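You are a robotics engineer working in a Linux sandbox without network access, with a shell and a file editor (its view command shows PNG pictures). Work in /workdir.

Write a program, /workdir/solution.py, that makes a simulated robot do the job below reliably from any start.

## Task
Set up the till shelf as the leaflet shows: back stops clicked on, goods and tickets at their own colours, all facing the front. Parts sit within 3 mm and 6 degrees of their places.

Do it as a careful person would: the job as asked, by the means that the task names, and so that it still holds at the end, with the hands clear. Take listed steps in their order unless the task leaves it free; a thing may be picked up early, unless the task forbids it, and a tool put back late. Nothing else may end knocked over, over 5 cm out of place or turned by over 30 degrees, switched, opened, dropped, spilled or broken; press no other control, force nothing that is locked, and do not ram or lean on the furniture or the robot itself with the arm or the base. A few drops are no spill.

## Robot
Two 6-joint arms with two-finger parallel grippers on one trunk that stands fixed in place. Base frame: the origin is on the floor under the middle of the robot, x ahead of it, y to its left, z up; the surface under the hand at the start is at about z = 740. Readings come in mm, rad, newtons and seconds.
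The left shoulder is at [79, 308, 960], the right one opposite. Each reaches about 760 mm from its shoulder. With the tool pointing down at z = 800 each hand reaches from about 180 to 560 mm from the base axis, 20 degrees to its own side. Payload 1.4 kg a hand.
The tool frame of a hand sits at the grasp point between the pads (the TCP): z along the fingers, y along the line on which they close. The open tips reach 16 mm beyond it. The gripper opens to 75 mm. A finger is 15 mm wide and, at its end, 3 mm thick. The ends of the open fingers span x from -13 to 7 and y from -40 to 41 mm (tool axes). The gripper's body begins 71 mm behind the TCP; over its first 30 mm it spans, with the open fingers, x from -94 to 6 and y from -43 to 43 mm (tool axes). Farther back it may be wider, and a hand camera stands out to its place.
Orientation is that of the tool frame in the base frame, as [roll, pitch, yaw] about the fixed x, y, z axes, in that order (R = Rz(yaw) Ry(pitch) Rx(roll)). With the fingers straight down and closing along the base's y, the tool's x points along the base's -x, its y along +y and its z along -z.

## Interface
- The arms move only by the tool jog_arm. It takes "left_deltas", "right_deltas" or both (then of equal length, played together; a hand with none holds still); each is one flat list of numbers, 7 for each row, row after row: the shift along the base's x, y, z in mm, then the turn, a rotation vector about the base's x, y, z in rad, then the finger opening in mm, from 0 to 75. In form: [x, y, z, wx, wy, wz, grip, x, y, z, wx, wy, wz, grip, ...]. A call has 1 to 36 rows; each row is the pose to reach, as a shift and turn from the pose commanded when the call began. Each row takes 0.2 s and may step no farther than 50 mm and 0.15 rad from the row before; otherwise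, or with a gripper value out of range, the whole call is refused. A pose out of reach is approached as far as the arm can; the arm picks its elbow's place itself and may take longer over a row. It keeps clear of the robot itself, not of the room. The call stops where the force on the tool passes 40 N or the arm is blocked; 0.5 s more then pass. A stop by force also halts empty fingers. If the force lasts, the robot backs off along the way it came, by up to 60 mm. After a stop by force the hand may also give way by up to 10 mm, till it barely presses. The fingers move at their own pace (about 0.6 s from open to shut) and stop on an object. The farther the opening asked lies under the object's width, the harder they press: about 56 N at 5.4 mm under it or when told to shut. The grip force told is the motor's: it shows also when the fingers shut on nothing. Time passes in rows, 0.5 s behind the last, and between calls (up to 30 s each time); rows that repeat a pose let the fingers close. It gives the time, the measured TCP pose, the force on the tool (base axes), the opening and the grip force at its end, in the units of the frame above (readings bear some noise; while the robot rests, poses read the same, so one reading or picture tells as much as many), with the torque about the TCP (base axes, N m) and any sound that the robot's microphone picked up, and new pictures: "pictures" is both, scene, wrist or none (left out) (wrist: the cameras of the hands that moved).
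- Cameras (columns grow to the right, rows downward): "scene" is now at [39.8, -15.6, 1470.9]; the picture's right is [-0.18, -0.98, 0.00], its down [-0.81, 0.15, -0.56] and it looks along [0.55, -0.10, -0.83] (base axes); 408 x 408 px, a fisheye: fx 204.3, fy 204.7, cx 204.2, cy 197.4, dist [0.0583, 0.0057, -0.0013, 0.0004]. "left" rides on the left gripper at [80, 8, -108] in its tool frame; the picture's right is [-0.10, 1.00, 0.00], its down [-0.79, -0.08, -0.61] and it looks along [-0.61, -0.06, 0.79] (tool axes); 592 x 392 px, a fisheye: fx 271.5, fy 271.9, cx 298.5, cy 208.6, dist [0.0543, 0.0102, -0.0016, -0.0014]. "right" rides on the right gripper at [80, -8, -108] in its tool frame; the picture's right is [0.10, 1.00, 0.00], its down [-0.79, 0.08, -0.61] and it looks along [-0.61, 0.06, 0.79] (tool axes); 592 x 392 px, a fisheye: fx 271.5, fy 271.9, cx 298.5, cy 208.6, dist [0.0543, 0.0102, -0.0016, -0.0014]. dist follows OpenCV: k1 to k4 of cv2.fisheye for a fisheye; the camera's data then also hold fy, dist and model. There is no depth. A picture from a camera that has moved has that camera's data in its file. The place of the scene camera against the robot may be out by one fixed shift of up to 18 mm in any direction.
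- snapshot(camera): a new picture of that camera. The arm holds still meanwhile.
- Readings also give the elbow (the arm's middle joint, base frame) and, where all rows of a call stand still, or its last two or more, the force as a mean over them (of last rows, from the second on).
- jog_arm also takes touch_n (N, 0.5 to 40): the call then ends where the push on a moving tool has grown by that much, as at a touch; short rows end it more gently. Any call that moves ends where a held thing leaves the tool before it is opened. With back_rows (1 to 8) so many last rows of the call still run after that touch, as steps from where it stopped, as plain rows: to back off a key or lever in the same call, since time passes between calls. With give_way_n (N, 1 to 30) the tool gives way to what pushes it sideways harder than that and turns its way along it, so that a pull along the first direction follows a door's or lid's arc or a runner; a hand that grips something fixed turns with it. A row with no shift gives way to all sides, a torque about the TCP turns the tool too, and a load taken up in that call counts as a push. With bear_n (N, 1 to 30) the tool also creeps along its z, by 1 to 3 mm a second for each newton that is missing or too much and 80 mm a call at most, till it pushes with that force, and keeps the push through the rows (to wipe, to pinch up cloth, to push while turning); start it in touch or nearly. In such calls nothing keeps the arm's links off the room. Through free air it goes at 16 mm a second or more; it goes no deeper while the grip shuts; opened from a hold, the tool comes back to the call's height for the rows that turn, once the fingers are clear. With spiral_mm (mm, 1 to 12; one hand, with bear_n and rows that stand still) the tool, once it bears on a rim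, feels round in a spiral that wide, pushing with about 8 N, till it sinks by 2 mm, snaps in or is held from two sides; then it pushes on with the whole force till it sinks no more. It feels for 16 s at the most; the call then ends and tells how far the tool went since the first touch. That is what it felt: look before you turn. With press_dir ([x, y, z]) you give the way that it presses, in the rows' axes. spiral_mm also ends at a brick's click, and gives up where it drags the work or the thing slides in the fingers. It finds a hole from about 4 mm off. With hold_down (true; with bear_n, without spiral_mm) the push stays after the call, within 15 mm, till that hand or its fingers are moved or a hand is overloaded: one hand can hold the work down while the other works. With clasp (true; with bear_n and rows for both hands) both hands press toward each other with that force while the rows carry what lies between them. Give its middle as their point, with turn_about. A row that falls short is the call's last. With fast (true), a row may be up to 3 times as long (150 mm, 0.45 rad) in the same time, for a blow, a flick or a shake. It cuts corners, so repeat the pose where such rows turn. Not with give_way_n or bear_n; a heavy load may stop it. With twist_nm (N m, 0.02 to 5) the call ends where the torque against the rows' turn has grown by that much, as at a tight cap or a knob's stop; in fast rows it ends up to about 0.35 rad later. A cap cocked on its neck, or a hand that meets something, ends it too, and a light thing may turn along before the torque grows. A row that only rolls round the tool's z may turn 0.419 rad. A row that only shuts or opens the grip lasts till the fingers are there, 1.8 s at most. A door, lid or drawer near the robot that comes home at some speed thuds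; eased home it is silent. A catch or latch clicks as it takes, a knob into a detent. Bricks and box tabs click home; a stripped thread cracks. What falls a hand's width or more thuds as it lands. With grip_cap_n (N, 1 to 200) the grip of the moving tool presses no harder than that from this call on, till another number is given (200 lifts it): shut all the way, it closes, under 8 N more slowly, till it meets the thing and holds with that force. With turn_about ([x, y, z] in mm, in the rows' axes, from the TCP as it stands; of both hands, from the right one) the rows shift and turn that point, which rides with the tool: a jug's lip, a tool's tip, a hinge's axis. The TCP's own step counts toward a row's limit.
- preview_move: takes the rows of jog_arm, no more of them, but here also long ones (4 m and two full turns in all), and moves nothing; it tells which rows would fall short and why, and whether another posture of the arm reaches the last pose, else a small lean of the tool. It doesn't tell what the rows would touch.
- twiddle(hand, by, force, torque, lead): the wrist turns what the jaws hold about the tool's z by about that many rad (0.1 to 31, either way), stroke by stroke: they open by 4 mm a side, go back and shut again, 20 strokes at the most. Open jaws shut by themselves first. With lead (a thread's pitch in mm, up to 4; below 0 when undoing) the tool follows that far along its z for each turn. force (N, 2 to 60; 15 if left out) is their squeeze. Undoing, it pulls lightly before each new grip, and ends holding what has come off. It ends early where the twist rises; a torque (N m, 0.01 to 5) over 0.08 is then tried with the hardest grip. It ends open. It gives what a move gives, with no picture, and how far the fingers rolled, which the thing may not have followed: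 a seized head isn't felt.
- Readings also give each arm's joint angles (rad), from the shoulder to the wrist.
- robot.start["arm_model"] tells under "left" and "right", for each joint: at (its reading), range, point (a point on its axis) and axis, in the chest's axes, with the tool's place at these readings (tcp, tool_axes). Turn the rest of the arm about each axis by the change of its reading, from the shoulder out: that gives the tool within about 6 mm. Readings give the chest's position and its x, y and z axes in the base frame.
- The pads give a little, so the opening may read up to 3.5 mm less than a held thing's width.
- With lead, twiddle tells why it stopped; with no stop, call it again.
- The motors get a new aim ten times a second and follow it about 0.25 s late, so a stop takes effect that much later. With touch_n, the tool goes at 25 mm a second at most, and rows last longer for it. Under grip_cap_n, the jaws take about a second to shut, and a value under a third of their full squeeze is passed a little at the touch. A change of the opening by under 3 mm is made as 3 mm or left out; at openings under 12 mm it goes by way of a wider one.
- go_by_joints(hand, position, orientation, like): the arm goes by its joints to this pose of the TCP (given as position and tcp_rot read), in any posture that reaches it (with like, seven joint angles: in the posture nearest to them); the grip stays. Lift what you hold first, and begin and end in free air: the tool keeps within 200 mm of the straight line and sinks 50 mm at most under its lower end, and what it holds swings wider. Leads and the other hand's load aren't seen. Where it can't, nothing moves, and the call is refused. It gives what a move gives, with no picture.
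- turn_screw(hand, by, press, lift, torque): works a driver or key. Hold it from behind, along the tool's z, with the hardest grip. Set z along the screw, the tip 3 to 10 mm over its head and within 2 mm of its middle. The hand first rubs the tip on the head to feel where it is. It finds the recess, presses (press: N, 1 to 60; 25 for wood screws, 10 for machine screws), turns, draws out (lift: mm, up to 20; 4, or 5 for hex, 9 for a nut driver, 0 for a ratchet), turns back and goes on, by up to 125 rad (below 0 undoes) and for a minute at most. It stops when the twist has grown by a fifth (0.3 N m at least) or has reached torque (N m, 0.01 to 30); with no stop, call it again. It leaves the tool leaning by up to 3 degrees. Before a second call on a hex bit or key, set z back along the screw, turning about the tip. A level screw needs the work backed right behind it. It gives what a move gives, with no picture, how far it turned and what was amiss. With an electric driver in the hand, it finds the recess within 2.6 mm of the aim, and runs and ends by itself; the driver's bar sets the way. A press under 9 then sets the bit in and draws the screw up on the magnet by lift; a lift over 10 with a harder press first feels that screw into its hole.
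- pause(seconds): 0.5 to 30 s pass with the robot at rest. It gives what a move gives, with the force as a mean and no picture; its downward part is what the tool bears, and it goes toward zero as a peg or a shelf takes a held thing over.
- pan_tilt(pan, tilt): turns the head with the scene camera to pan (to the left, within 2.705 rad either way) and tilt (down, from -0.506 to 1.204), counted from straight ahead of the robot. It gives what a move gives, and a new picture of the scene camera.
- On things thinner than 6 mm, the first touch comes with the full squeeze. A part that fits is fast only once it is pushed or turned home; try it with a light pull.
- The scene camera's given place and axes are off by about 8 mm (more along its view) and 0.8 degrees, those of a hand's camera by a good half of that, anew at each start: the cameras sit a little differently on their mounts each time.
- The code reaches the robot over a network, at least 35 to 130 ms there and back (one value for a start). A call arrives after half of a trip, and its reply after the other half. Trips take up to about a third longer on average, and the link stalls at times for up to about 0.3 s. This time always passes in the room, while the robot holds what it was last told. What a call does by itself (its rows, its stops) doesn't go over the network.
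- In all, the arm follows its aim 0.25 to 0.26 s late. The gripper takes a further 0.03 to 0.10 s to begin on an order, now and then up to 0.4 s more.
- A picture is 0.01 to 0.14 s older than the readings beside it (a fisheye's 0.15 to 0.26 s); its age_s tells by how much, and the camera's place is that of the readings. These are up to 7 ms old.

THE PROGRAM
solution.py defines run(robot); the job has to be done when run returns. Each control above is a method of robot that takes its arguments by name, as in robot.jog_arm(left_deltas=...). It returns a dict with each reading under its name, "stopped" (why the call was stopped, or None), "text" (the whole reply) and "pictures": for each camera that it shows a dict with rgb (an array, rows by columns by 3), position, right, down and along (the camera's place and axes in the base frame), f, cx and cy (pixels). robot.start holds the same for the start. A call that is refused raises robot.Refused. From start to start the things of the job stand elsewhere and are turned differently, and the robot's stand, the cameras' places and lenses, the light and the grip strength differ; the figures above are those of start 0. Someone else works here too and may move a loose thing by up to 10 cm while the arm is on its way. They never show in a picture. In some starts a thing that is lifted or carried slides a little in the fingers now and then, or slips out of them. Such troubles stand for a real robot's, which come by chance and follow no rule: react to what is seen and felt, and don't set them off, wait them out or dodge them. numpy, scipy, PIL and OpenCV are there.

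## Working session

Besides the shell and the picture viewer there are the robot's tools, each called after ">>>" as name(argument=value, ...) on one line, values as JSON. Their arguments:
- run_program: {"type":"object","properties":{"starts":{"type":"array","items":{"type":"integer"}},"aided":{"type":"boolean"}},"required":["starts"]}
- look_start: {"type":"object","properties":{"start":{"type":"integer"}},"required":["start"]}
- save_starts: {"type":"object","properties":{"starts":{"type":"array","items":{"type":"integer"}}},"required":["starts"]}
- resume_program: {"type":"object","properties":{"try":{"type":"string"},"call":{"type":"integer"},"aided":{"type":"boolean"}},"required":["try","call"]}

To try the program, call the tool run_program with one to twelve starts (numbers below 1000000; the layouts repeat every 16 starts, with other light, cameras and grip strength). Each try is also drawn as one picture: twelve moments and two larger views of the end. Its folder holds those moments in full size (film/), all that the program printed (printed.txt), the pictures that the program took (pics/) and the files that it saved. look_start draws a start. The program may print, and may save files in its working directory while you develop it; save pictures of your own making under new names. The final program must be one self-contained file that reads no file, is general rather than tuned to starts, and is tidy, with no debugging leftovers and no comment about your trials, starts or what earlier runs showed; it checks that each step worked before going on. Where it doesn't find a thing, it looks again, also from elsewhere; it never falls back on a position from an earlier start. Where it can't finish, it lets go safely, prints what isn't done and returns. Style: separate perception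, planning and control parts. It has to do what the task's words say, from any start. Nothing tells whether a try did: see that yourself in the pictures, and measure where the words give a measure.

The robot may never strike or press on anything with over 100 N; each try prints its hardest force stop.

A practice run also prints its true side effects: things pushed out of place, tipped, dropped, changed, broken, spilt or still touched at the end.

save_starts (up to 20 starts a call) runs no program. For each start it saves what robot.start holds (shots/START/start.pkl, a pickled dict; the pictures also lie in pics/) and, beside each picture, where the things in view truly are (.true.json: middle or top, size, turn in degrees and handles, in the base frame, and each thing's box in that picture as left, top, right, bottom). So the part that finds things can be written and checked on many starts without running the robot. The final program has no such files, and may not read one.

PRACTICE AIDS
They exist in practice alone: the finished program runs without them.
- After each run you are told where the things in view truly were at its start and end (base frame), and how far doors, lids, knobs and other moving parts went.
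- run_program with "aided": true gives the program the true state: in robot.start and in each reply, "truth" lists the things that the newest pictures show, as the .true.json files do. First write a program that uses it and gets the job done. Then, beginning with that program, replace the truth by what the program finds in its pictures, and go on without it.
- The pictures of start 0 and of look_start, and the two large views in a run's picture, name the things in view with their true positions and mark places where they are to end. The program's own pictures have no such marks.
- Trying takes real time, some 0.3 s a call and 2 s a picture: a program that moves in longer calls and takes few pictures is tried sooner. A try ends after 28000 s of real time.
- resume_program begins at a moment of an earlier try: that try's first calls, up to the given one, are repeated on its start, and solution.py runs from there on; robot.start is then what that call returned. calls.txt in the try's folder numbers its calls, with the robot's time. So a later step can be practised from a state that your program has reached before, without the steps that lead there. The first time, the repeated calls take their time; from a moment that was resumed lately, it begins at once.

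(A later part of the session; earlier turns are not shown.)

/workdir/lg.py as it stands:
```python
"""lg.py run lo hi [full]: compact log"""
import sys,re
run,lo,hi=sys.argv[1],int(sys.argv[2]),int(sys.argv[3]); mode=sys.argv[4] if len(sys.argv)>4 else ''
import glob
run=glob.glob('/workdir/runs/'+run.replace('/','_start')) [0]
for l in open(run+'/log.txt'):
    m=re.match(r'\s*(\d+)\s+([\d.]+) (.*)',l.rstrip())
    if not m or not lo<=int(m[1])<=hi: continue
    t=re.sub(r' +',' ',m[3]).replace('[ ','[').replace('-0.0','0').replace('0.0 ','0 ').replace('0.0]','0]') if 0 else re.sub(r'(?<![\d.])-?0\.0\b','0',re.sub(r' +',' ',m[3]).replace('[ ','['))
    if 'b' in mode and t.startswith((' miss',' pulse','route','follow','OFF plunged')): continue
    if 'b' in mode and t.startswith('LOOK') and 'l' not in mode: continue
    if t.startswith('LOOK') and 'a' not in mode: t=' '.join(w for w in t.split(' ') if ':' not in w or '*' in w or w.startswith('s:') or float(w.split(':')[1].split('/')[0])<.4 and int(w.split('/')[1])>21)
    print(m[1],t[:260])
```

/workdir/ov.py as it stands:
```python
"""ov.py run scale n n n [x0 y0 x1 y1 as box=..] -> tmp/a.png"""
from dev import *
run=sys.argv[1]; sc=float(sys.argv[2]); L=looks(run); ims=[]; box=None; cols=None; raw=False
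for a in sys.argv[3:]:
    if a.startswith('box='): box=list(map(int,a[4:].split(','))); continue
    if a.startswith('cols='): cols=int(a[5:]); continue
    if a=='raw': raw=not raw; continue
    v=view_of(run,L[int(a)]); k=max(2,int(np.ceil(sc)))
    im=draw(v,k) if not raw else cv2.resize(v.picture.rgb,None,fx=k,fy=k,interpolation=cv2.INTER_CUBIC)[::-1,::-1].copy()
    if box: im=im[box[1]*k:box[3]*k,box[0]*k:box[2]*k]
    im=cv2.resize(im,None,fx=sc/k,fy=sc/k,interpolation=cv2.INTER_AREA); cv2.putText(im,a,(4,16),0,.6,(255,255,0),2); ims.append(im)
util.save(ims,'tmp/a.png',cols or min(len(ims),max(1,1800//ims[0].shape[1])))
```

>>> run_program(starts=[66,71,72,75,76,77,79])

```text
start 66: the program ran to its end; ended at 635 s after 410 calls; force stops 0; side effects: none; picture: runs/029_start66/film.png
truly, at the start (base frame, mm): shelf divider middle [540.0, 153.0, 775.0], turned -90.0 degrees; shelf divider middle [540.0, 107.0, 775.0], turned -90.0 degrees; bubble mix bottle middle [561.0, -270.0, 801.0], turned -88.0 degrees; bubble mix bottle middle [697.0, -371.0, 801.0], turned -65.0 degrees; pink price ticket middle [585.0, 225.0, 769.0], turned -90.0 degrees; cotton bud box middle [657.0, -275.0, 799.0], turned -97.0 degrees; cotton bud box middle [440.0, -351.0, 799.0], turned -53.0 degrees; blue price ticket middle [465.0, 225.0, 769.0], turned -90.0 degrees; hand gel bottle middle [442.0, -249.0, 803.0], turned -75.0 degrees; hand gel bottle middle [553.0, -380.0, 803.0], turned -78.0 degrees; green price ticket middle [525.0, 225.0, 769.0], turned -90.0 degrees; back stop middle [416.0, 265.0, 774.0], turned -116.0 degrees; back stop middle [470.0, 326.0, 774.0], turned -69.0 degrees; back stop middle [527.0, 330.0, 774.0], turned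 -91.0 degrees
truly, at the end (base frame, mm): shelf divider middle [540.0, -1.0, 791.0], turned -90.0 degrees; shelf divider middle [540.0, -85.0, 791.0], turned -90.0 degrees; bubble mix bottle middle [542.0, 27.0, 825.0], turned -90.0 degrees; bubble mix bottle middle [491.0, 27.0, 825.0], turned -90.0 degrees; pink price ticket middle [448.0, 27.0, 769.0], turned -90.0 degrees; cotton bud box middle [485.0, -43.0, 823.0], turned -90.0 degrees; cotton bud box middle [522.0, -43.0, 823.0], turned -90.0 degrees; blue price ticket middle [447.0, -43.0, 769.0], turned -90.0 degrees; hand gel bottle middle [525.0, -119.0, 827.0], turned -91.0 degrees; hand gel bottle middle [485.0, -120.0, 827.0], turned -91.0 degrees; green price ticket middle [447.0, -120.0, 769.0], turned -90.0 degrees
The shelf is set up.
wall 1305 s, sim 635 s, calls 410

start 71: the program ran to its end; ended at 650 s after 404 calls; force stops 0; side effects: none; picture: runs/029_start71/film.png
truly, at the start (base frame, mm): shelf divider middle [540.0, 153.0, 775.0], turned -90.0 degrees; shelf divider middle [540.0, 107.0, 775.0], turned -90.0 degrees; bubble mix bottle middle [535.0, -234.0, 801.0], turned -73.0 degrees; bubble mix bottle middle [663.0, -373.0, 801.0], turned -106.0 degrees; pink price ticket middle [585.0, 225.0, 769.0], turned -90.0 degrees; cotton bud box middle [602.0, -255.0, 799.0], turned -89.0 degrees; cotton bud box middle [442.0, -386.0, 799.0], turned -60.0 degrees; blue price ticket middle [465.0, 225.0, 769.0], turned -90.0 degrees; hand gel bottle middle [445.0, -230.0, 803.0], turned -88.0 degrees; hand gel bottle middle [532.0, -363.0, 803.0], turned -70.0 degrees; green price ticket middle [525.0, 225.0, 769.0], turned -90.0 degrees; back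 stop middle [403.0, 289.0, 774.0], turned -114.0 degrees; back stop middle [528.0, 320.0, 774.0], turned -74.0 degrees; back stop middle [619.0, 328.0, 774.0], turned -110.0 degrees; till shelf middle [534.0, -50.0, 774.0], turned -90.0 degrees
truly, at the end (base frame, mm): shelf divider middle [540.0, -1.0, 791.0], turned -90.0 degrees; shelf divider middle [540.0, -85.0, 791.0], turned -90.0 degrees; bubble mix bottle middle [491.0, 26.0, 825.0], turned -90.0 degrees; bubble mix bottle middle [543.0, 27.0, 825.0], turned -90.0 degrees; pink price ticket middle [448.0, 27.0, 769.0], turned -90.0 degrees; cotton bud box middle [523.0, -44.0, 823.0], turned -90.0 degrees; cotton bud box middle [484.0, -43.0, 823.0], turned -90.0 degrees; blue price ticket middle [447.0, -43.0, 769.0], turned -90.0 degrees; hand gel bottle middle [484.0, -121.0, 827.0], turned -90.0 degrees; hand gel bottle middle [525.0, -121.0, 827.0], turned -91.0 degrees; green price ticket middle [447.0, -120.0, 769.0], turned -90.0 degrees
The shelf is set up.
wall 1389 s, sim 650 s, calls 404

start 72: the program ran to its end; ended at 900 s after 558 calls; force stops 0; side effects: none; picture: runs/029_start72/film.png
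truly, at the start (base frame, mm): shelf divider middle [540.0, 153.0, 775.0], turned -90.0 degrees; shelf divider middle [540.0, 107.0, 775.0], turned -90.0 degrees; bubble mix bottle middle [533.0, -247.0, 801.0], turned -88.0 degrees; bubble mix bottle middle [638.0, -394.0, 801.0], turned -98.0 degrees; pink price ticket middle [585.0, 225.0, 769.0], turned -90.0 degrees; cotton bud box middle [652.0, -228.0, 799.0], turned -78.0 degrees; cotton bud box middle [341.0, -299.0, 799.0], turned -75.0 degrees; blue price ticket middle [465.0, 225.0, 769.0], turned -90.0 degrees; hand gel bottle middle [461.0, -219.0, 803.0], turned -102.0 degrees; hand gel bottle middle [552.0, -341.0, 803.0], turned -100.0 degrees; green price ticket middle [525.0, 225.0, 769.0], turned -90.0 degrees; back stop middle [363.0, 250.0, 774.0], turned -121.0 degrees; back stop middle [412.0, 185.0, 774.0], turned -59.0 degrees; back stop middle [712.0, 273.0, 774.0], turned -76.0 degrees
truly, at the end (base frame, mm): shelf divider middle [540.0, -1.0, 791.0], turned -90.0 degrees; shelf divider middle [540.0, -85.0, 791.0], turned -90.0 degrees; bubble mix bottle middle [543.0, 26.0, 825.0], turned -90.0 degrees; bubble mix bottle middle [492.0, 27.0, 825.0], turned -90.0 degrees; pink price ticket middle [448.0, 27.0, 769.0], turned -90.0 degrees; cotton bud box middle [484.0, -43.0, 823.0], turned -90.0 degrees; cotton bud box middle [523.0, -44.0, 823.0], turned -90.0 degrees; blue price ticket middle [448.0, -43.0, 769.0], turned -90.0 degrees; hand gel bottle middle [524.0, -120.0, 827.0], turned -90.0 degrees; hand gel bottle middle [484.0, -121.0, 827.0], turned -91.0 degrees; green price ticket middle [448.0, -120.0, 769.0], turned -90.0 degrees
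green ticket: the green ticket has not stayed in its place
second look: the pink ticket has not stayed in its place
pink ticket: the pink ticket has not stayed in its place
pink ticket: the pink ticket has not stayed in its place
second look: the green ticket has not stayed in its place
second look: the pink ticket has not stayed in its place
The shelf is set up.
wall 1811 s, sim 900 s, calls 558

start 75: the program ran to its end; ended at 836 s after 541 calls; force stops 0; side effects: none; picture: runs/029_start75/film.png
truly, at the start (base frame, mm): shelf divider middle [540.0, 153.0, 775.0], turned -90.0 degrees; shelf divider middle [540.0, 107.0, 775.0], turned -90.0 degrees; bubble mix bottle middle [538.0, -263.0, 801.0], turned -69.0 degrees; bubble mix bottle middle [668.0, -326.0, 801.0], turned -96.0 degrees; pink price ticket middle [585.0, 225.0, 769.0], turned -90.0 degrees; cotton bud box middle [650.0, -231.0, 799.0], turned -71.0 degrees; cotton bud box middle [451.0, -370.0, 799.0], turned -51.0 degrees; blue price ticket middle [465.0, 225.0, 769.0], turned -90.0 degrees; hand gel bottle middle [454.0, -224.0, 803.0], turned -71.0 degrees; hand gel bottle middle [567.0, -385.0, 803.0], turned -90.0 degrees; green price ticket middle [525.0, 225.0, 769.0], turned -90.0 degrees; back stop middle [365.0, 272.0, 774.0], turned -91.0 degrees; back stop middle [518.0, 313.0, 774.0], turned -78.0 degrees; back stop middle [653.0, 254.0, 774.0], turned -124.0 degrees
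truly, at the end (base frame, mm): shelf divider middle [540.0, -1.0, 791.0], turned -90.0 degrees; shelf divider middle [540.0, -85.0, 791.0], turned -90.0 degrees; bubble mix bottle middle [542.0, 26.0, 825.0], turned -90.0 degrees; bubble mix bottle middle [491.0, 27.0, 825.0], turned -90.0 degrees; pink price ticket middle [448.0, 27.0, 769.0], turned -90.0 degrees; cotton bud box middle [485.0, -43.0, 823.0], turned -91.0 degrees; cotton bud box middle [522.0, -43.0, 823.0], turned -91.0 degrees; blue price ticket middle [448.0, -43.0, 769.0], turned -90.0 degrees; hand gel bottle middle [485.0, -120.0, 827.0], turned -91.0 degrees; hand gel bottle middle [525.0, -120.0, 827.0], turned -89.0 degrees; green price ticket middle [448.0, -120.0, 769.0], turned -90.0 degrees
blue ticket: the blue ticket has not stayed in its place
blue ticket: the blue ticket has not stayed in its place
pink ticket: the pink ticket has not stayed in its place
pink ticket: the pink ticket has not stayed in its place
pink ticket: the pink ticket has not stayed in its place
The shelf is set up.
wall 1758 s, sim 836 s, calls 541

start 76: the program ran to its end; ended at 853 s after 532 calls; force stops 0; side effects: none; picture: runs/029_start76/film.png
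truly, at the start (base frame, mm): shelf divider middle [540.0, 153.0, 775.0], turned -90.0 degrees; shelf divider middle [540.0, 107.0, 775.0], turned -90.0 degrees; bubble mix bottle middle [553.0, -204.0, 801.0], turned -99.0 degrees; bubble mix bottle middle [639.0, -338.0, 801.0], turned -66.0 degrees; pink price ticket middle [585.0, 225.0, 769.0], turned -90.0 degrees; cotton bud box middle [662.0, -245.0, 799.0], turned -106.0 degrees; cotton bud box middle [445.0, -355.0, 799.0], turned -67.0 degrees; blue price ticket middle [465.0, 225.0, 769.0], turned -90.0 degrees; hand gel bottle middle [454.0, -237.0, 803.0], turned -105.0 degrees; hand gel bottle middle [560.0, -389.0, 803.0], turned -89.0 degrees; green price ticket middle [525.0, 225.0, 769.0], turned -90.0 degrees; back stop middle [358.0, 299.0, 774.0], turned -99.0 degrees; back stop middle [520.0, 322.0, 774.0], turned -75.0 degrees; back stop middle [722.0, 224.0, 774.0], turned -67.0 degrees; till shelf middle [534.0, -50.0, 774.0], turned -90.0 degrees
truly, at the end (base frame, mm): shelf divider middle [540.0, -2.0, 791.0], turned -90.0 degrees; shelf divider middle [540.0, -85.0, 791.0], turned -90.0 degrees; bubble mix bottle middle [544.0, 26.0, 825.0], turned -90.0 degrees; bubble mix bottle middle [493.0, 27.0, 825.0], turned -90.0 degrees; pink price ticket middle [449.0, 27.0, 769.0], turned -90.0 degrees; cotton bud box middle [484.0, -42.0, 823.0], turned -90.0 degrees; cotton bud box middle [522.0, -42.0, 823.0], turned -91.0 degrees; blue price ticket middle [447.0, -43.0, 769.0], turned -90.0 degrees; hand gel bottle middle [486.0, -120.0, 827.0], turned -91.0 degrees; hand gel bottle middle [525.0, -121.0, 827.0], turned -89.0 degrees; green price ticket middle [448.0, -120.0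, 769.0], turned -90.0 degrees
green ticket: the green ticket has not stayed in its place
second look: the pink ticket has not stayed in its place
pink ticket: the pink ticket has not stayed in its place
pink ticket: the pink ticket has not stayed in its place
The shelf is set up.
wall 1705 s, sim 853 s, calls 532

start 77: the program ran to its end; ended at 723 s after 448 calls; force stops 0; side effects: none; picture: runs/029_start77/film.png
truly, at the start (base frame, mm): shelf divider middle [540.0, 153.0, 775.0], turned -90.0 degrees; shelf divider middle [540.0, 107.0, 775.0], turned -90.0 degrees; bubble mix bottle middle [558.0, -218.0, 801.0], turned -117.0 degrees; bubble mix bottle middle [638.0, -377.0, 801.0], turned -101.0 degrees; pink price ticket middle [585.0, 225.0, 769.0], turned -90.0 degrees; cotton bud box middle [666.0, -246.0, 799.0], turned -95.0 degrees; cotton bud box middle [443.0, -359.0, 799.0], turned -80.0 degrees; blue price ticket middle [465.0, 225.0, 769.0], turned -90.0 degrees; hand gel bottle middle [454.0, -223.0, 803.0], turned -80.0 degrees; hand gel bottle middle [537.0, -302.0, 803.0], turned -80.0 degrees; green price ticket middle [525.0, 225.0, 769.0], turned -90.0 degrees; back stop middle [430.0, 353.0, 774.0], turned -92.0 degrees; back stop middle [486.0, 303.0, 774.0], turned -86.0 degrees; back stop middle [672.0, 178.0, 774.0], turned -93.0 degrees; till shelf middle [534.0, -50.0, 774.0], turned -90.0 degrees
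truly, at the end (base frame, mm): shelf divider middle [540.0, -1.0, 791.0], turned -90.0 degrees; shelf divider middle [540.0, -85.0, 791.0], turned -90.0 degrees; bubble mix bottle middle [542.0, 25.0, 825.0], turned -91.0 degrees; bubble mix bottle middle [492.0, 27.0, 825.0], turned -90.0 degrees; pink price ticket middle [448.0, 27.0, 769.0], turned -90.0 degrees; cotton bud box middle [485.0, -43.0, 823.0], turned -90.0 degrees; cotton bud box middle [521.0, -43.0, 823.0], turned -90.0 degrees; blue price ticket middle [448.0, -43.0, 769.0], turned -90.0 degrees; hand gel bottle middle [525.0, -120.0, 827.0], turned -90.0 degrees; hand gel bottle middle [484.0, -121.0, 827.0], turned -91.0 degrees; green price ticket middle [448.0, -120.0, 769.0], turned -90.0 degrees
blue ticket: the blue ticket has not stayed in its place
The shelf is set up.
wall 1477 s, sim 723 s, calls 448

start 79: the program ran to its end; ended at 909 s after 538 calls; force stops 0; side effects: none; picture: runs/029_start79/film.png
truly, at the start (base frame, mm): shelf divider middle [490.0, 503.0, 775.0], turned -90.0 degrees; shelf divider middle [490.0, 457.0, 775.0], turned -90.0 degrees; bubble mix bottle middle [492.0, 131.0, 801.0], turned -93.0 degrees; bubble mix bottle middle [630.0, -12.0, 801.0], turned -104.0 degrees; pink price ticket middle [535.0, 575.0, 769.0], turned -90.0 degrees; cotton bud box middle [574.0, 87.0, 799.0], turned -129.0 degrees; cotton bud box middle [320.0, 84.0, 799.0], turned -99.0 degrees; blue price ticket middle [415.0, 575.0, 769.0], turned -90.0 degrees; hand gel bottle middle [403.0, 117.0, 803.0], turned -113.0 degrees; hand gel bottle middle [513.0, -35.0, 803.0], turned -120.0 degrees; green price ticket middle [475.0, 575.0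, 769.0], turned -90.0 degrees; back stop middle [291.0, 552.0, 774.0], turned -91.0 degrees; back stop middle [347.0, 645.0, 774.0], turned -57.0 degrees; back stop middle [557.0, 642.0, 774.0], turned -98.0 degrees
truly, at the end (base frame, mm): shelf divider middle [491.0, 348.0, 791.0], turned -90.0 degrees; shelf divider middle [490.0, 265.0, 791.0], turned -90.0 degrees; bubble mix bottle middle [442.0, 377.0, 825.0], turned -92.0 degrees; bubble mix bottle middle [494.0, 378.0, 825.0], turned -91.0 degrees; pink price ticket middle [535.0, 575.0, 769.0], turned -90.0 degrees; cotton bud box middle [582.0, 143.0, 776.0], turned -160.0 degrees; cotton bud box middle [470.0, 306.0, 823.0], turned -90.0 degrees; blue price ticket middle [415.0, 575.0, 769.0], turned -90.0 degrees; hand gel bottle middle [475.0, 229.0, 827.0], turned -90.0 degrees; hand gel bottle middle [435.0, 230.0, 827.0], turned -90.0 degrees; green price ticket middle [475.0, 575.0, 769.0], turned -90.0 degrees; back stop middle [531.0, 377.0, 798.0], turned -90.0 degrees
rear blue box: the left arm was stopped: stopped in row 7 (left hand): the held thing left the tool; the commanded pose is now the measured one
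rear blue box: the blue box has not stayed in its place
front blue box: the blue box is not where it was
front blue box: the blue box is not where it was
front blue box: the blue box is not where it was
front green bottle: the left arm was stopped: stopped in row 10 (left hand): the held thing left the tool; the commanded pose is now the measured one
front green bottle: the left arm was stopped: stopped in row 5 (left hand): the held thing left the tool; the commanded pose is now the measured one
front green bottle: the left arm was stopped: stopped in row 5 (left hand): the held thing left the tool; the commanded pose is now the measured one
front blue box: the blue box is not where it was
front blue box: the blue box is not where it was
front blue box: the blue box is not where it was
front blue box: the blue box is not where it was
front blue box: the blue box is not where it was
front blue box: the blue box is not where it was
front blue box: the blue box is not where it was
front blue box: the blue box is not where it was
front blue box: the blue box is not where it was
front blue box: the blue box is not where it was
front blue box: the blue box is not where it was
front blue box: the blue box is not where it was
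Not done: front blue box, blue ticket, green ticket, pink ticket
wall 1796 s, sim 909 s, calls 538
```

```bash
cd /workdir; python lg.py 029/79 0 540 | grep -E "PLAN|!!|SETBACK|RETRY|grip [0-9]|SOUGHT|survey|OFF left|OFF again|route" | awk '$1>128 && $1<400' | grep -v "route left \[\[1[01]" | sed -E 's/\(.(divider|[a-z]+ ticket)., [-0-9]+, [-0-9]+\), //g; s/; the commanded pose is now the measured one//' | cut -c1-200 | head -90
```

```text
130 PLAN blue box [333.0 88.0 740.0] yaw -9 -> rear blue box [483.0 310.0] left tilt 20 yaw 0 cost 5.9
133 grip 0 -> 48.8 N 17.4 None
134 route left [[293, 127, 966], [482, 310, 956]]
176 grip 62.0 -> 61.8 N 0 None
178 SOUGHT blue box [0.1 -0.2 1.8] [-0.3 -0.9 -0.2] support 0.79 -> 0.90
178 OFF left rear blue box [-2.1 -0.4 1.9] [-0.3 -0.9 0.1]
178 route left [[361, 307, 965]]
180 OFF again rear blue box [-2.4 -0.6 1.9] [-0.3 -0.9 0.3]
180 SETBACK the blue box has not stayed in its place
180 PLAN blue box [481.0 310.0 766.0] yaw 0 -> rear blue box [483.0 310.0] left tilt 20 yaw 0 cost 5.9
180 route left [[479, 310, 942]]
182 PLAN blue box [481.0 310.0 766.0] yaw 1 -> rear blue box [483.0 310.0] left tilt 20 yaw 0 cost 5.9
184 SOUGHT blue box [0.2 -0.1 -0.8] [-0.1 0.2 -0.1] support 0.73 -> 0.89
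185 grip 0 -> 48.8 N 17.4 None
186 route left [[481, 310, 957]]
228 grip 62.0 -> 61.8 N 0 None
230 OFF left rear blue box [-2.3 0.5 0] [0 0 0.1]
230 PLAN green bottle [414.0 120.0 740.0] yaw -24 -> rear green bottle [486.0 233.0] left tilt 20 yaw 0 cost 4.3
230 route left [[399, 126, 923]]
232 PLAN green bottle [415.0 120.0 740.0] yaw -22 -> rear green bottle [486.0 233.0] left tilt 20 yaw 0 cost 4.3
235 grip 0 -> 22.8 N 40.0 None
236 route left [[414, 121, 974], [469, 226, 964]]
262 grip 40.0 -> 39.8 N 0.1 None
264 OFF left rear green bottle [-0.4 -0.1 0] [0 0 0.4]
264 PLAN pink bottle [643.0 -10.0 740.0] yaw -15 -> rear pink bottle [504.0 380.0] left tilt 45 yaw -12 cost 11.7
264 route left [[611, 7, 911]]
266 PLAN pink bottle [644.0 -10.0 740.0] yaw -15 -> rear pink bottle [504.0 380.0] left tilt 45 yaw -12 cost 12.1
269 grip 0 -> 26.8 N 40.6 None
270 route left [[485, 388, 1044], [485, 388, 959]]
275 SOUGHT pink bottle [0 -0.1 -0.3] [0 0.3 -0.7] support 0.78 -> 0.78
297 grip 44.0 -> 44.5 N 0 None
299 OFF left rear pink bottle [0.3 0.3 0] [0 0 0.3]
299 PLAN blue box [553.0 146.0 740.0] yaw -15 -> front blue box [446.0 310.0] left tilt 20 yaw 0 cost 6.0
299 route left [[554, 145, 916]]
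301 route left [[438, 181, 965]]
303 SETBACK the blue box is not where it was
303 route left [[128, 501, 1032]]
307 survey [501.3 303.2] 0.1 [('green bottle', 525, -32), ('green bottle', 486, 233), ('pink bottle', 504, 135), ('pink bottle', 504, 38
307 PLAN blue box [558.0 146.0 740.0] yaw -15 -> front blue box [446.0 310.0] left tilt 20 yaw 0 cost 6.3
307 route left [[559, 145, 916]]
309 route left [[443, 181, 965]]
311 SETBACK the blue box is not where it was
311 route left [[128, 501, 1031]]
315 survey [501.3 303.2] 0.1 [('green bottle', 525, -33), ('green bottle', 486, 233), ('pink bottle', 504, 135), ('pink bottle', 504, 38
315 PLAN blue box [558.0 146.0 740.0] yaw -15 -> front blue box [446.0 310.0] left tilt 20 yaw 0 cost 6.3
315 route left [[559, 145, 916]]
317 route left [[443, 181, 965]]
319 SETBACK the blue box is not where it was
319 route left [[128, 501, 1031]]
323 survey [501.3 303.2] 0.1 [('green bottle', 525, -33), ('green bottle', 486, 233), ('pink bottle', 504, 135), ('pink bottle', 504, 38
323 PLAN green bottle [525.0 -33.0 740.0] yaw -30 -> front green bottle [447.0 233.0] left tilt 30 yaw 0 cost 6.3
323 route left [[504, -21, 921]]
325 PLAN green bottle [525.0 -32.0 740.0] yaw -29 -> front green bottle [447.0 233.0] left tilt 30 yaw 0 cost 6.3
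328 grip 0 -> 23.0 N 41.1 None
329 route left [[463, 13, 933], [360, 240, 962], [428, 226, 962]]
330 !! ['heard: thud', 'stopped in row 10 (left hand): the held thing left the tool']
330 RETRY the left arm was stopped: stopped in row 10 (left hand): the held thing left the tool
330 SETBACK the left arm was stopped: stopped in row 10 (left hand): the held thing left the tool
331 grip 54.0 -> 53.8 N 0.1 None
331 route left [[127, 500, 1031]]
335 survey [501.3 303.2] 0.1 [('green bottle', 486, 233), ('pink bottle', 504, 135), ('pink bottle', 504, 381), ('blue box', 481, 310), 
335 PLAN green bottle [422.0 156.0 740.0] yaw -15 -> front green bottle [447.0 233.0] left tilt 20 yaw 0 cost 4.3
335 route left [[406, 160, 923]]
337 PLAN green bottle [421.0 157.0 740.0] yaw -13 -> front green bottle [447.0 233.0] left tilt 20 yaw 0 cost 4.3
340 grip 0 -> 23.0 N 39.6 None
341 !! ['stopped in row 5 (left hand): the held thing left the tool']
341 SETBACK the left arm was stopped: stopped in row 5 (left hand): the held thing left the tool
342 grip 54.0 -> 53.8 N 0.1 None
342 route left [[127, 502, 1032]]
346 survey [501.3 303.2] 0.1 [('green bottle', 486, 233), ('pink bottle', 503, 135), ('pink bottle', 504, 381), ('blue box', 481, 310), 
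346 PLAN green bottle [426.0 156.0 740.0] yaw -15 -> front green bottle [447.0 233.0] left tilt 20 yaw 0 cost 4.3
346 route left [[410, 160, 923]]
348 PLAN green bottle [426.0 156.0 740.0] yaw -14 -> front green bottle [447.0 233.0] left tilt 20 yaw 0 cost 4.3
351 grip 0 -> 22.8 N 40.9 None
352 !! ['stopped in row 5 (left hand): the held thing left the tool']
352 SETBACK the left arm was stopped: stopped in row 5 (left hand): the held thing left the tool
353 grip 54.0 -> 54.0 N 0 None
353 route left [[128, 501, 1032]]
357 survey [501.3 303.2] 0.1 [('green bottle', 486, 233), ('pink bottle', 503, 135), ('pink bottle', 504, 381), ('blue box', 481, 310), 
357 PLAN pink bottle [503.0 135.0 740.0] yaw -0 -> front pink bottle [453.0 380.0] left tilt 20 yaw 0 cost 1.4
357 route left [[487, 135, 919]]
359 PLAN pink bottle [504.0 135.0 740.0] yaw -1 -> front pink bottle [453.0 380.0] left tilt 20 yaw 0 cost 1.4
362 grip 0 -> 27.0 N 40.8 None
363 route left [[430, 143, 1065], [434, 387, 1043], [434, 387, 958]]
386 grip 44.0 -> 44.0 N 0 None
388 OFF left front pink bottle [0.8 -0.3 0] [0 0 0]
388 PLAN blue box [558.0 146.0 740.0] yaw -15 -> front blue box [446.0 310.0] left tilt 20 yaw 0 cost 6.3
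388 route left [[559, 145, 916]]
390 route left [[443, 181, 965]]
392 SETBACK the blue box is not where it was
```

View /workdir/runs/029_start79/film.png

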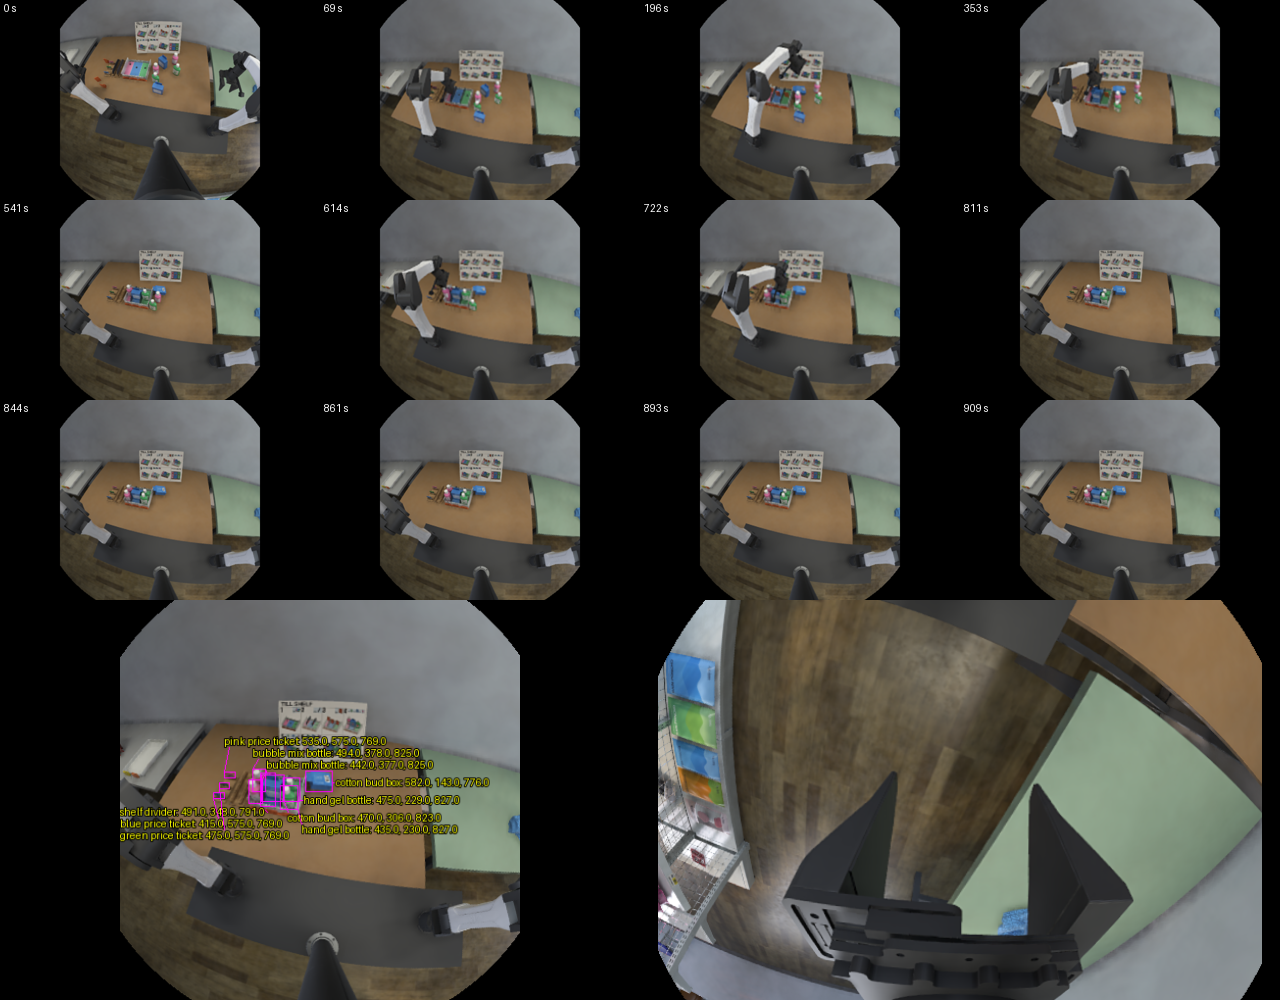

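```bash
cd /workdir && python lg.py 029/79 112 130 a | sed -E 's/\(.(divider|[a-z]+ ticket)., [-0-9]+, [-0-9]+\), //g; s/; the commanded pose is now the measured one//' | cut -c1-230; python lg.py 029/79 335 353 a | grep -v survey | cut -c1-200; grep -E "LOOK|!!|grip" runs/029_start79/log.txt | awk '$1>470' | head -12 | cut -c1-200; python ov.py runs/029_start79 1.15 cols=3 raw 327 339 350 301 303 309
```

```text
112 !! ['heard: snap']
113 grip 44.0 -> 43.8 N 0 None
114 follow l 5 rows, short [1 1 -14 12 -3 -2] [1 -1 -1 1 0 1] mm [1.2 0.2 3.3] open 43.8
115 LOOK l tool [-0.1 -1.0 -0.2] [0 0 -0.2] s:0.73/301 d:0.54/104 d:0.57/90 gt:1.00/46 pt:0.78/47 pb:0.95/89 pb:0.46/34 bb:0.91/129 bs:0.97/65 bs:0.95/40 bs*:0.96/61 col 0.97
115 OFF left back stop of the pink lane [-0.2 -0.2 0] [0 0 0.1]
115 PLAN blue box [586.0 91.0 740.0] yaw -39 -> rear blue box [483.0 310.0] left tilt 30 yaw 0 cost 8.4
115 route left [[580, 96, 914]]
116 follow l 11 rows, short [-2 0 1 -2 4 -3] [-1 1 -1 1 -1 1] mm [-0.1 -0.7 -0.1] open 71.8
117 LOOK l tool [0.3 1.5 -1.2] [0.4 0 0.1] gb:0.85/145 pb:0.90/25 pb:0.97/77 bb*:0.90/197 col 0.94
117 PLAN blue box [586.0 90.0 740.0] yaw -39 -> rear blue box [483.0 310.0] left tilt 30 yaw 0 cost 8.4
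118 follow l 5 rows, short [-2 3 -8 1 0 3] [-1 1 -1 -1 1 -1] mm [0.9 -1.8 0.8] open 71.8
119 LOOK l tool [0 2.1 -0.7] [0.3 0.3 0] s:0.92/12 gb:0.67/169 pb:0.76/86 pb:0.60/45 bb*:0.84/253 col 0.95
119  miss [1.1 -0.9 0.8 0 -0.1 -0.3]
120  pulse [0 0 0 -8 -15 4] -> [0 0 -1 -5 -16 7]
120  miss [0.2 0 0.4 0.3 0 0.1]
121 grip 0 -> 48.8 N 17.4 None
122 follow l 3 rows, short [-1 1 -10 5 0 0] [0 -1 -1 1 0 0] mm [0.8 -0.6 2.4] open 48.8
122 route left [[568, 95, 987], [480, 310, 1005], [480, 310, 954]]
123 !! ['stopped in row 7 (left hand): the held thing left the tool']
123 RETRY the left arm was stopped: stopped in row 7 (left hand): the held thing left the tool
123 SETBACK the left arm was stopped: stopped in row 7 (left hand): the held thing left the tool
124 grip 72.0 -> 72.2 N 0.1 None
124 route left [[127, 500, 1031]]
125 follow l 18 rows, short [2 -1 5 -1 -3 1] [1 -1 1 1 1 -1] mm [0 -0.9 -0.9] open 72.2
128 survey [501.3 303.2] 0.1 [('green bottle', 524, -33), ('green bottle', 416, 118), ('pink bottle', 504, 135), ('pink bottle', 641, -7
128 PLAN blue box [333.0 86.0 740.0] yaw -10 -> rear blue box [483.0 310.0] left tilt 20 yaw 0 cost 5.9
128 route left [[334, 86, 916]]
129 follow l 15 rows, short [-4 0 8 -5 3 -6] [-1 1 1 -1 1 -1] mm [-1.4 0 -2.1] open 72.2
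130 LOOK l tool [1.8 0.2 0.6] [-0.1 -0.5 0] s:0.80/256 d:0.46/49 d:0.50/49 gb:0.91/83 gb:0.91/83 pb:0.64/19 pb:0.76/74 bb*:0.96/185 bs:0.93/30 bs:0.94/35 bs:0.83/18 bb:0.05/51 col 0.95
130 PLAN blue box [333.0 88.0 740.0] yaw -9 -> rear blue box [483.0 310.0] left tilt 20 yaw 0 cost 5.9
335 PLAN green bottle [422.0 156.0 740.0] yaw -15 -> front green bottle [447.0 233.0] left tilt 20 yaw 0 cost 4.3
335 route left [[406, 160, 923]]
336 follow l 15 rows, short [-1 -5 0 5 0 4] [-1 1 1 -1 1 -1] mm [-1.0 0.2 1.3] open 53.8
337 LOOK l tool [2.6 -0.7 1.8] [-0.4 -0.5 0.3] s:0.85/286 d:0.50/35 d:0.93/15 gb:0.74/134 pb:0.89/72 pb:0.99/65 bb:0.98/121 bb:0.03/67 gb*:0.86/162 col 0.93
337 PLAN green bottle [421.0 157.0 740.0] yaw -13 -> front green bottle [447.0 233.0] left tilt 20 yaw 0 cost 4.3
338 follow l 5 rows, short [3 3 -7 3 0 -6] [0 1 1 -1 1 -1] mm [1.6 0 0.7] open 53.8
339 LOOK l tool [0.1 0 0.1] [0 0 -0.1] s:0.85/258 d:0.58/36 gb:0.81/130 pb:0.71/76 pb:0.93/12 bb:0.96/139 bb:0.00/17 gb*:0.86/208 col 0.94
339  miss [0.8 0.2 0.3 -0.1 0 0.1]
340 grip 0 -> 23.0 N 39.6 None
341 !! ['stopped in row 5 (left hand): the held thing left the tool; the commanded pose is now the measured one']
341 SETBACK the left arm was stopped: stopped in row 5 (left hand): the held thing left the tool; the commanded pose is now the measured one
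342 grip 54.0 -> 53.8 N 0.1 None
342 route left [[127, 502, 1032]]
343 follow l 15 rows, short [1 6 -5 1 -3 -1] [1 -1 -1 1 -1 1] mm [0.7 1.0 -0.1] open 53.8
346 PLAN green bottle [426.0 156.0 740.0] yaw -15 -> front green bottle [447.0 233.0] left tilt 20 yaw 0 cost 4.3
346 route left [[410, 160, 923]]
347 follow l 16 rows, short [-3 -2 -3 7 1 1] [-1 1 1 -1 1 -1] mm [-0.9 -0.5 1.5] open 53.8
348 LOOK l tool [0.1 -0.1 -0.1] [0 -0.1 0] s:0.88/293 d:0.49/36 d:0.93/15 gb:0.76/134 pb:0.94/78 pb:0.98/66 bb:0.97/123 bb:0.01/70 gb*:0.83/155 col 0.92
348 PLAN green bottle [426.0 156.0 740.0] yaw -14 -> front green bottle [447.0 233.0] left tilt 20 yaw 0 cost 4.3
349 follow l 5 rows, short [1 -2 1 -4 -1 0] [0 1 1 -1 1 -1] mm [0.9 -0.1 0.6] open 53.8
350 LOOK l tool [-0.3 -0.4 0.1] [0 0.1 -0.1] s:0.84/262 d:0.59/36 gb:0.78/132 pb:0.69/70 bb:0.97/137 bb:0.01/21 gb*:0.84/206 col 0.94
350  miss [0.5 0.3 0.2 -0.1 -0.1 -0.1]
351 grip 0 -> 22.8 N 40.9 None
352 !! ['stopped in row 5 (left hand): the held thing left the tool; the commanded pose is now the measured one']
352 SETBACK the left arm was stopped: stopped in row 5 (left hand): the held thing left the tool; the commanded pose is now the measured one
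353 grip 54.0 -> 54.0 N 0 None
353 route left [[128, 501, 1032]]
 476  785.4 LOOK l tool [-0.8 -0.4 -0.5] [ 0.1  0.1 -0.0]  s:0.73/165 d:0.43/36 gb:0.99/26 bb*:0.12/185 col 0.64 
 478  788.8 LOOK l tool [0.6 0.1 0.8] [-0.1 -0.2 -0.0]  s:0.81/186 d:0.50/41 d:0.82/11 gb:0.83/56 pb:0.92/58 pb:0.95/60 bb:0.97/112 gb:0.77/113 bb*:0.04/144 col 0.52 
 484  801.4 LOOK l tool [-0.7  0.7 -0.9] [-0.2  0.4 -0.1]  s:0.60/139 d:0.69/28 bb*:0.04/183 col 0.56 
 486  804.8 LOOK l tool [1.2 1.4 0.4] [ 0.2 -0.3  0.2]  s:0.81/176 d:0.48/40 gb:0.86/53 pb:0.97/63 pb:0.96/60 bb:0.95/109 gb:0.73/117 bb*:0.06/123 col 0.53 
 492  817.3 LOOK l tool [-1.4 -2.6 -1.6] [ 0.2  0.2 -0.2]  s:0.71/169 d:0.41/35 gb:1.00/22 bs:0.82/11 bb*:0.13/185 col 0.64 
 494  820.8 LOOK l tool [ 0.5 -0.0  1.6] [-0.1 -0.2 -0.1]  s:0.80/179 d:0.52/40 gb:0.81/59 pb:0.96/57 pb:0.95/55 bb:0.96/111 gb:0.74/115 bb*:0.05/126 col 0.52 
 500  833.5 LOOK l tool [-0.4  0.6 -1.0] [-0.1  0.3 -0.1]  s:0.71/141 d:0.67/27 bb*:0.03/180 col 0.56 
 502  836.9 LOOK l tool [1.0 1.0 0.9] [ 0.0 -0.2  0.3]  s:0.80/176 d:0.54/40 gb:0.77/56 pb:0.93/61 pb:0.93/57 bb:0.96/109 gb:0.77/118 bb*:0.03/126 col 0.54 
 508  849.6 LOOK l tool [-1.2 -1.3 -0.8] [-0.1  0.3 -0.3]  s:0.61/141 d:0.66/27 bb*:0.03/184 col 0.57 
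 510  852.9 LOOK l tool [1.2 1.2 0.8] [ 0.2 -0.4  0.3]  s:0.78/167 d:0.54/40 gb:0.82/58 pb:0.95/62 pb:0.97/55 bb:0.92/113 gb:0.76/111 bb*:0.06/123 col 0.54 
 516  865.5 LOOK l tool [-1.0 -1.5 -2.4] [ 0.2  0.2 -0.1]  s:0.69/165 d:0.41/35 gb:0.96/24 bs:0.76/14 bb*:0.10/187 col 0.63 
 518  868.9 LOOK l tool [ 0.5 -0.4  1.5] [-0.1 -0.2  0.0]  s:0.82/193 d:0.54/39 gb:0.88/52 pb:0.93/62 pb:0.97/58 bb:0.94/107 gb:0.74/113 bb*:0.05/127 col 0.52 
```

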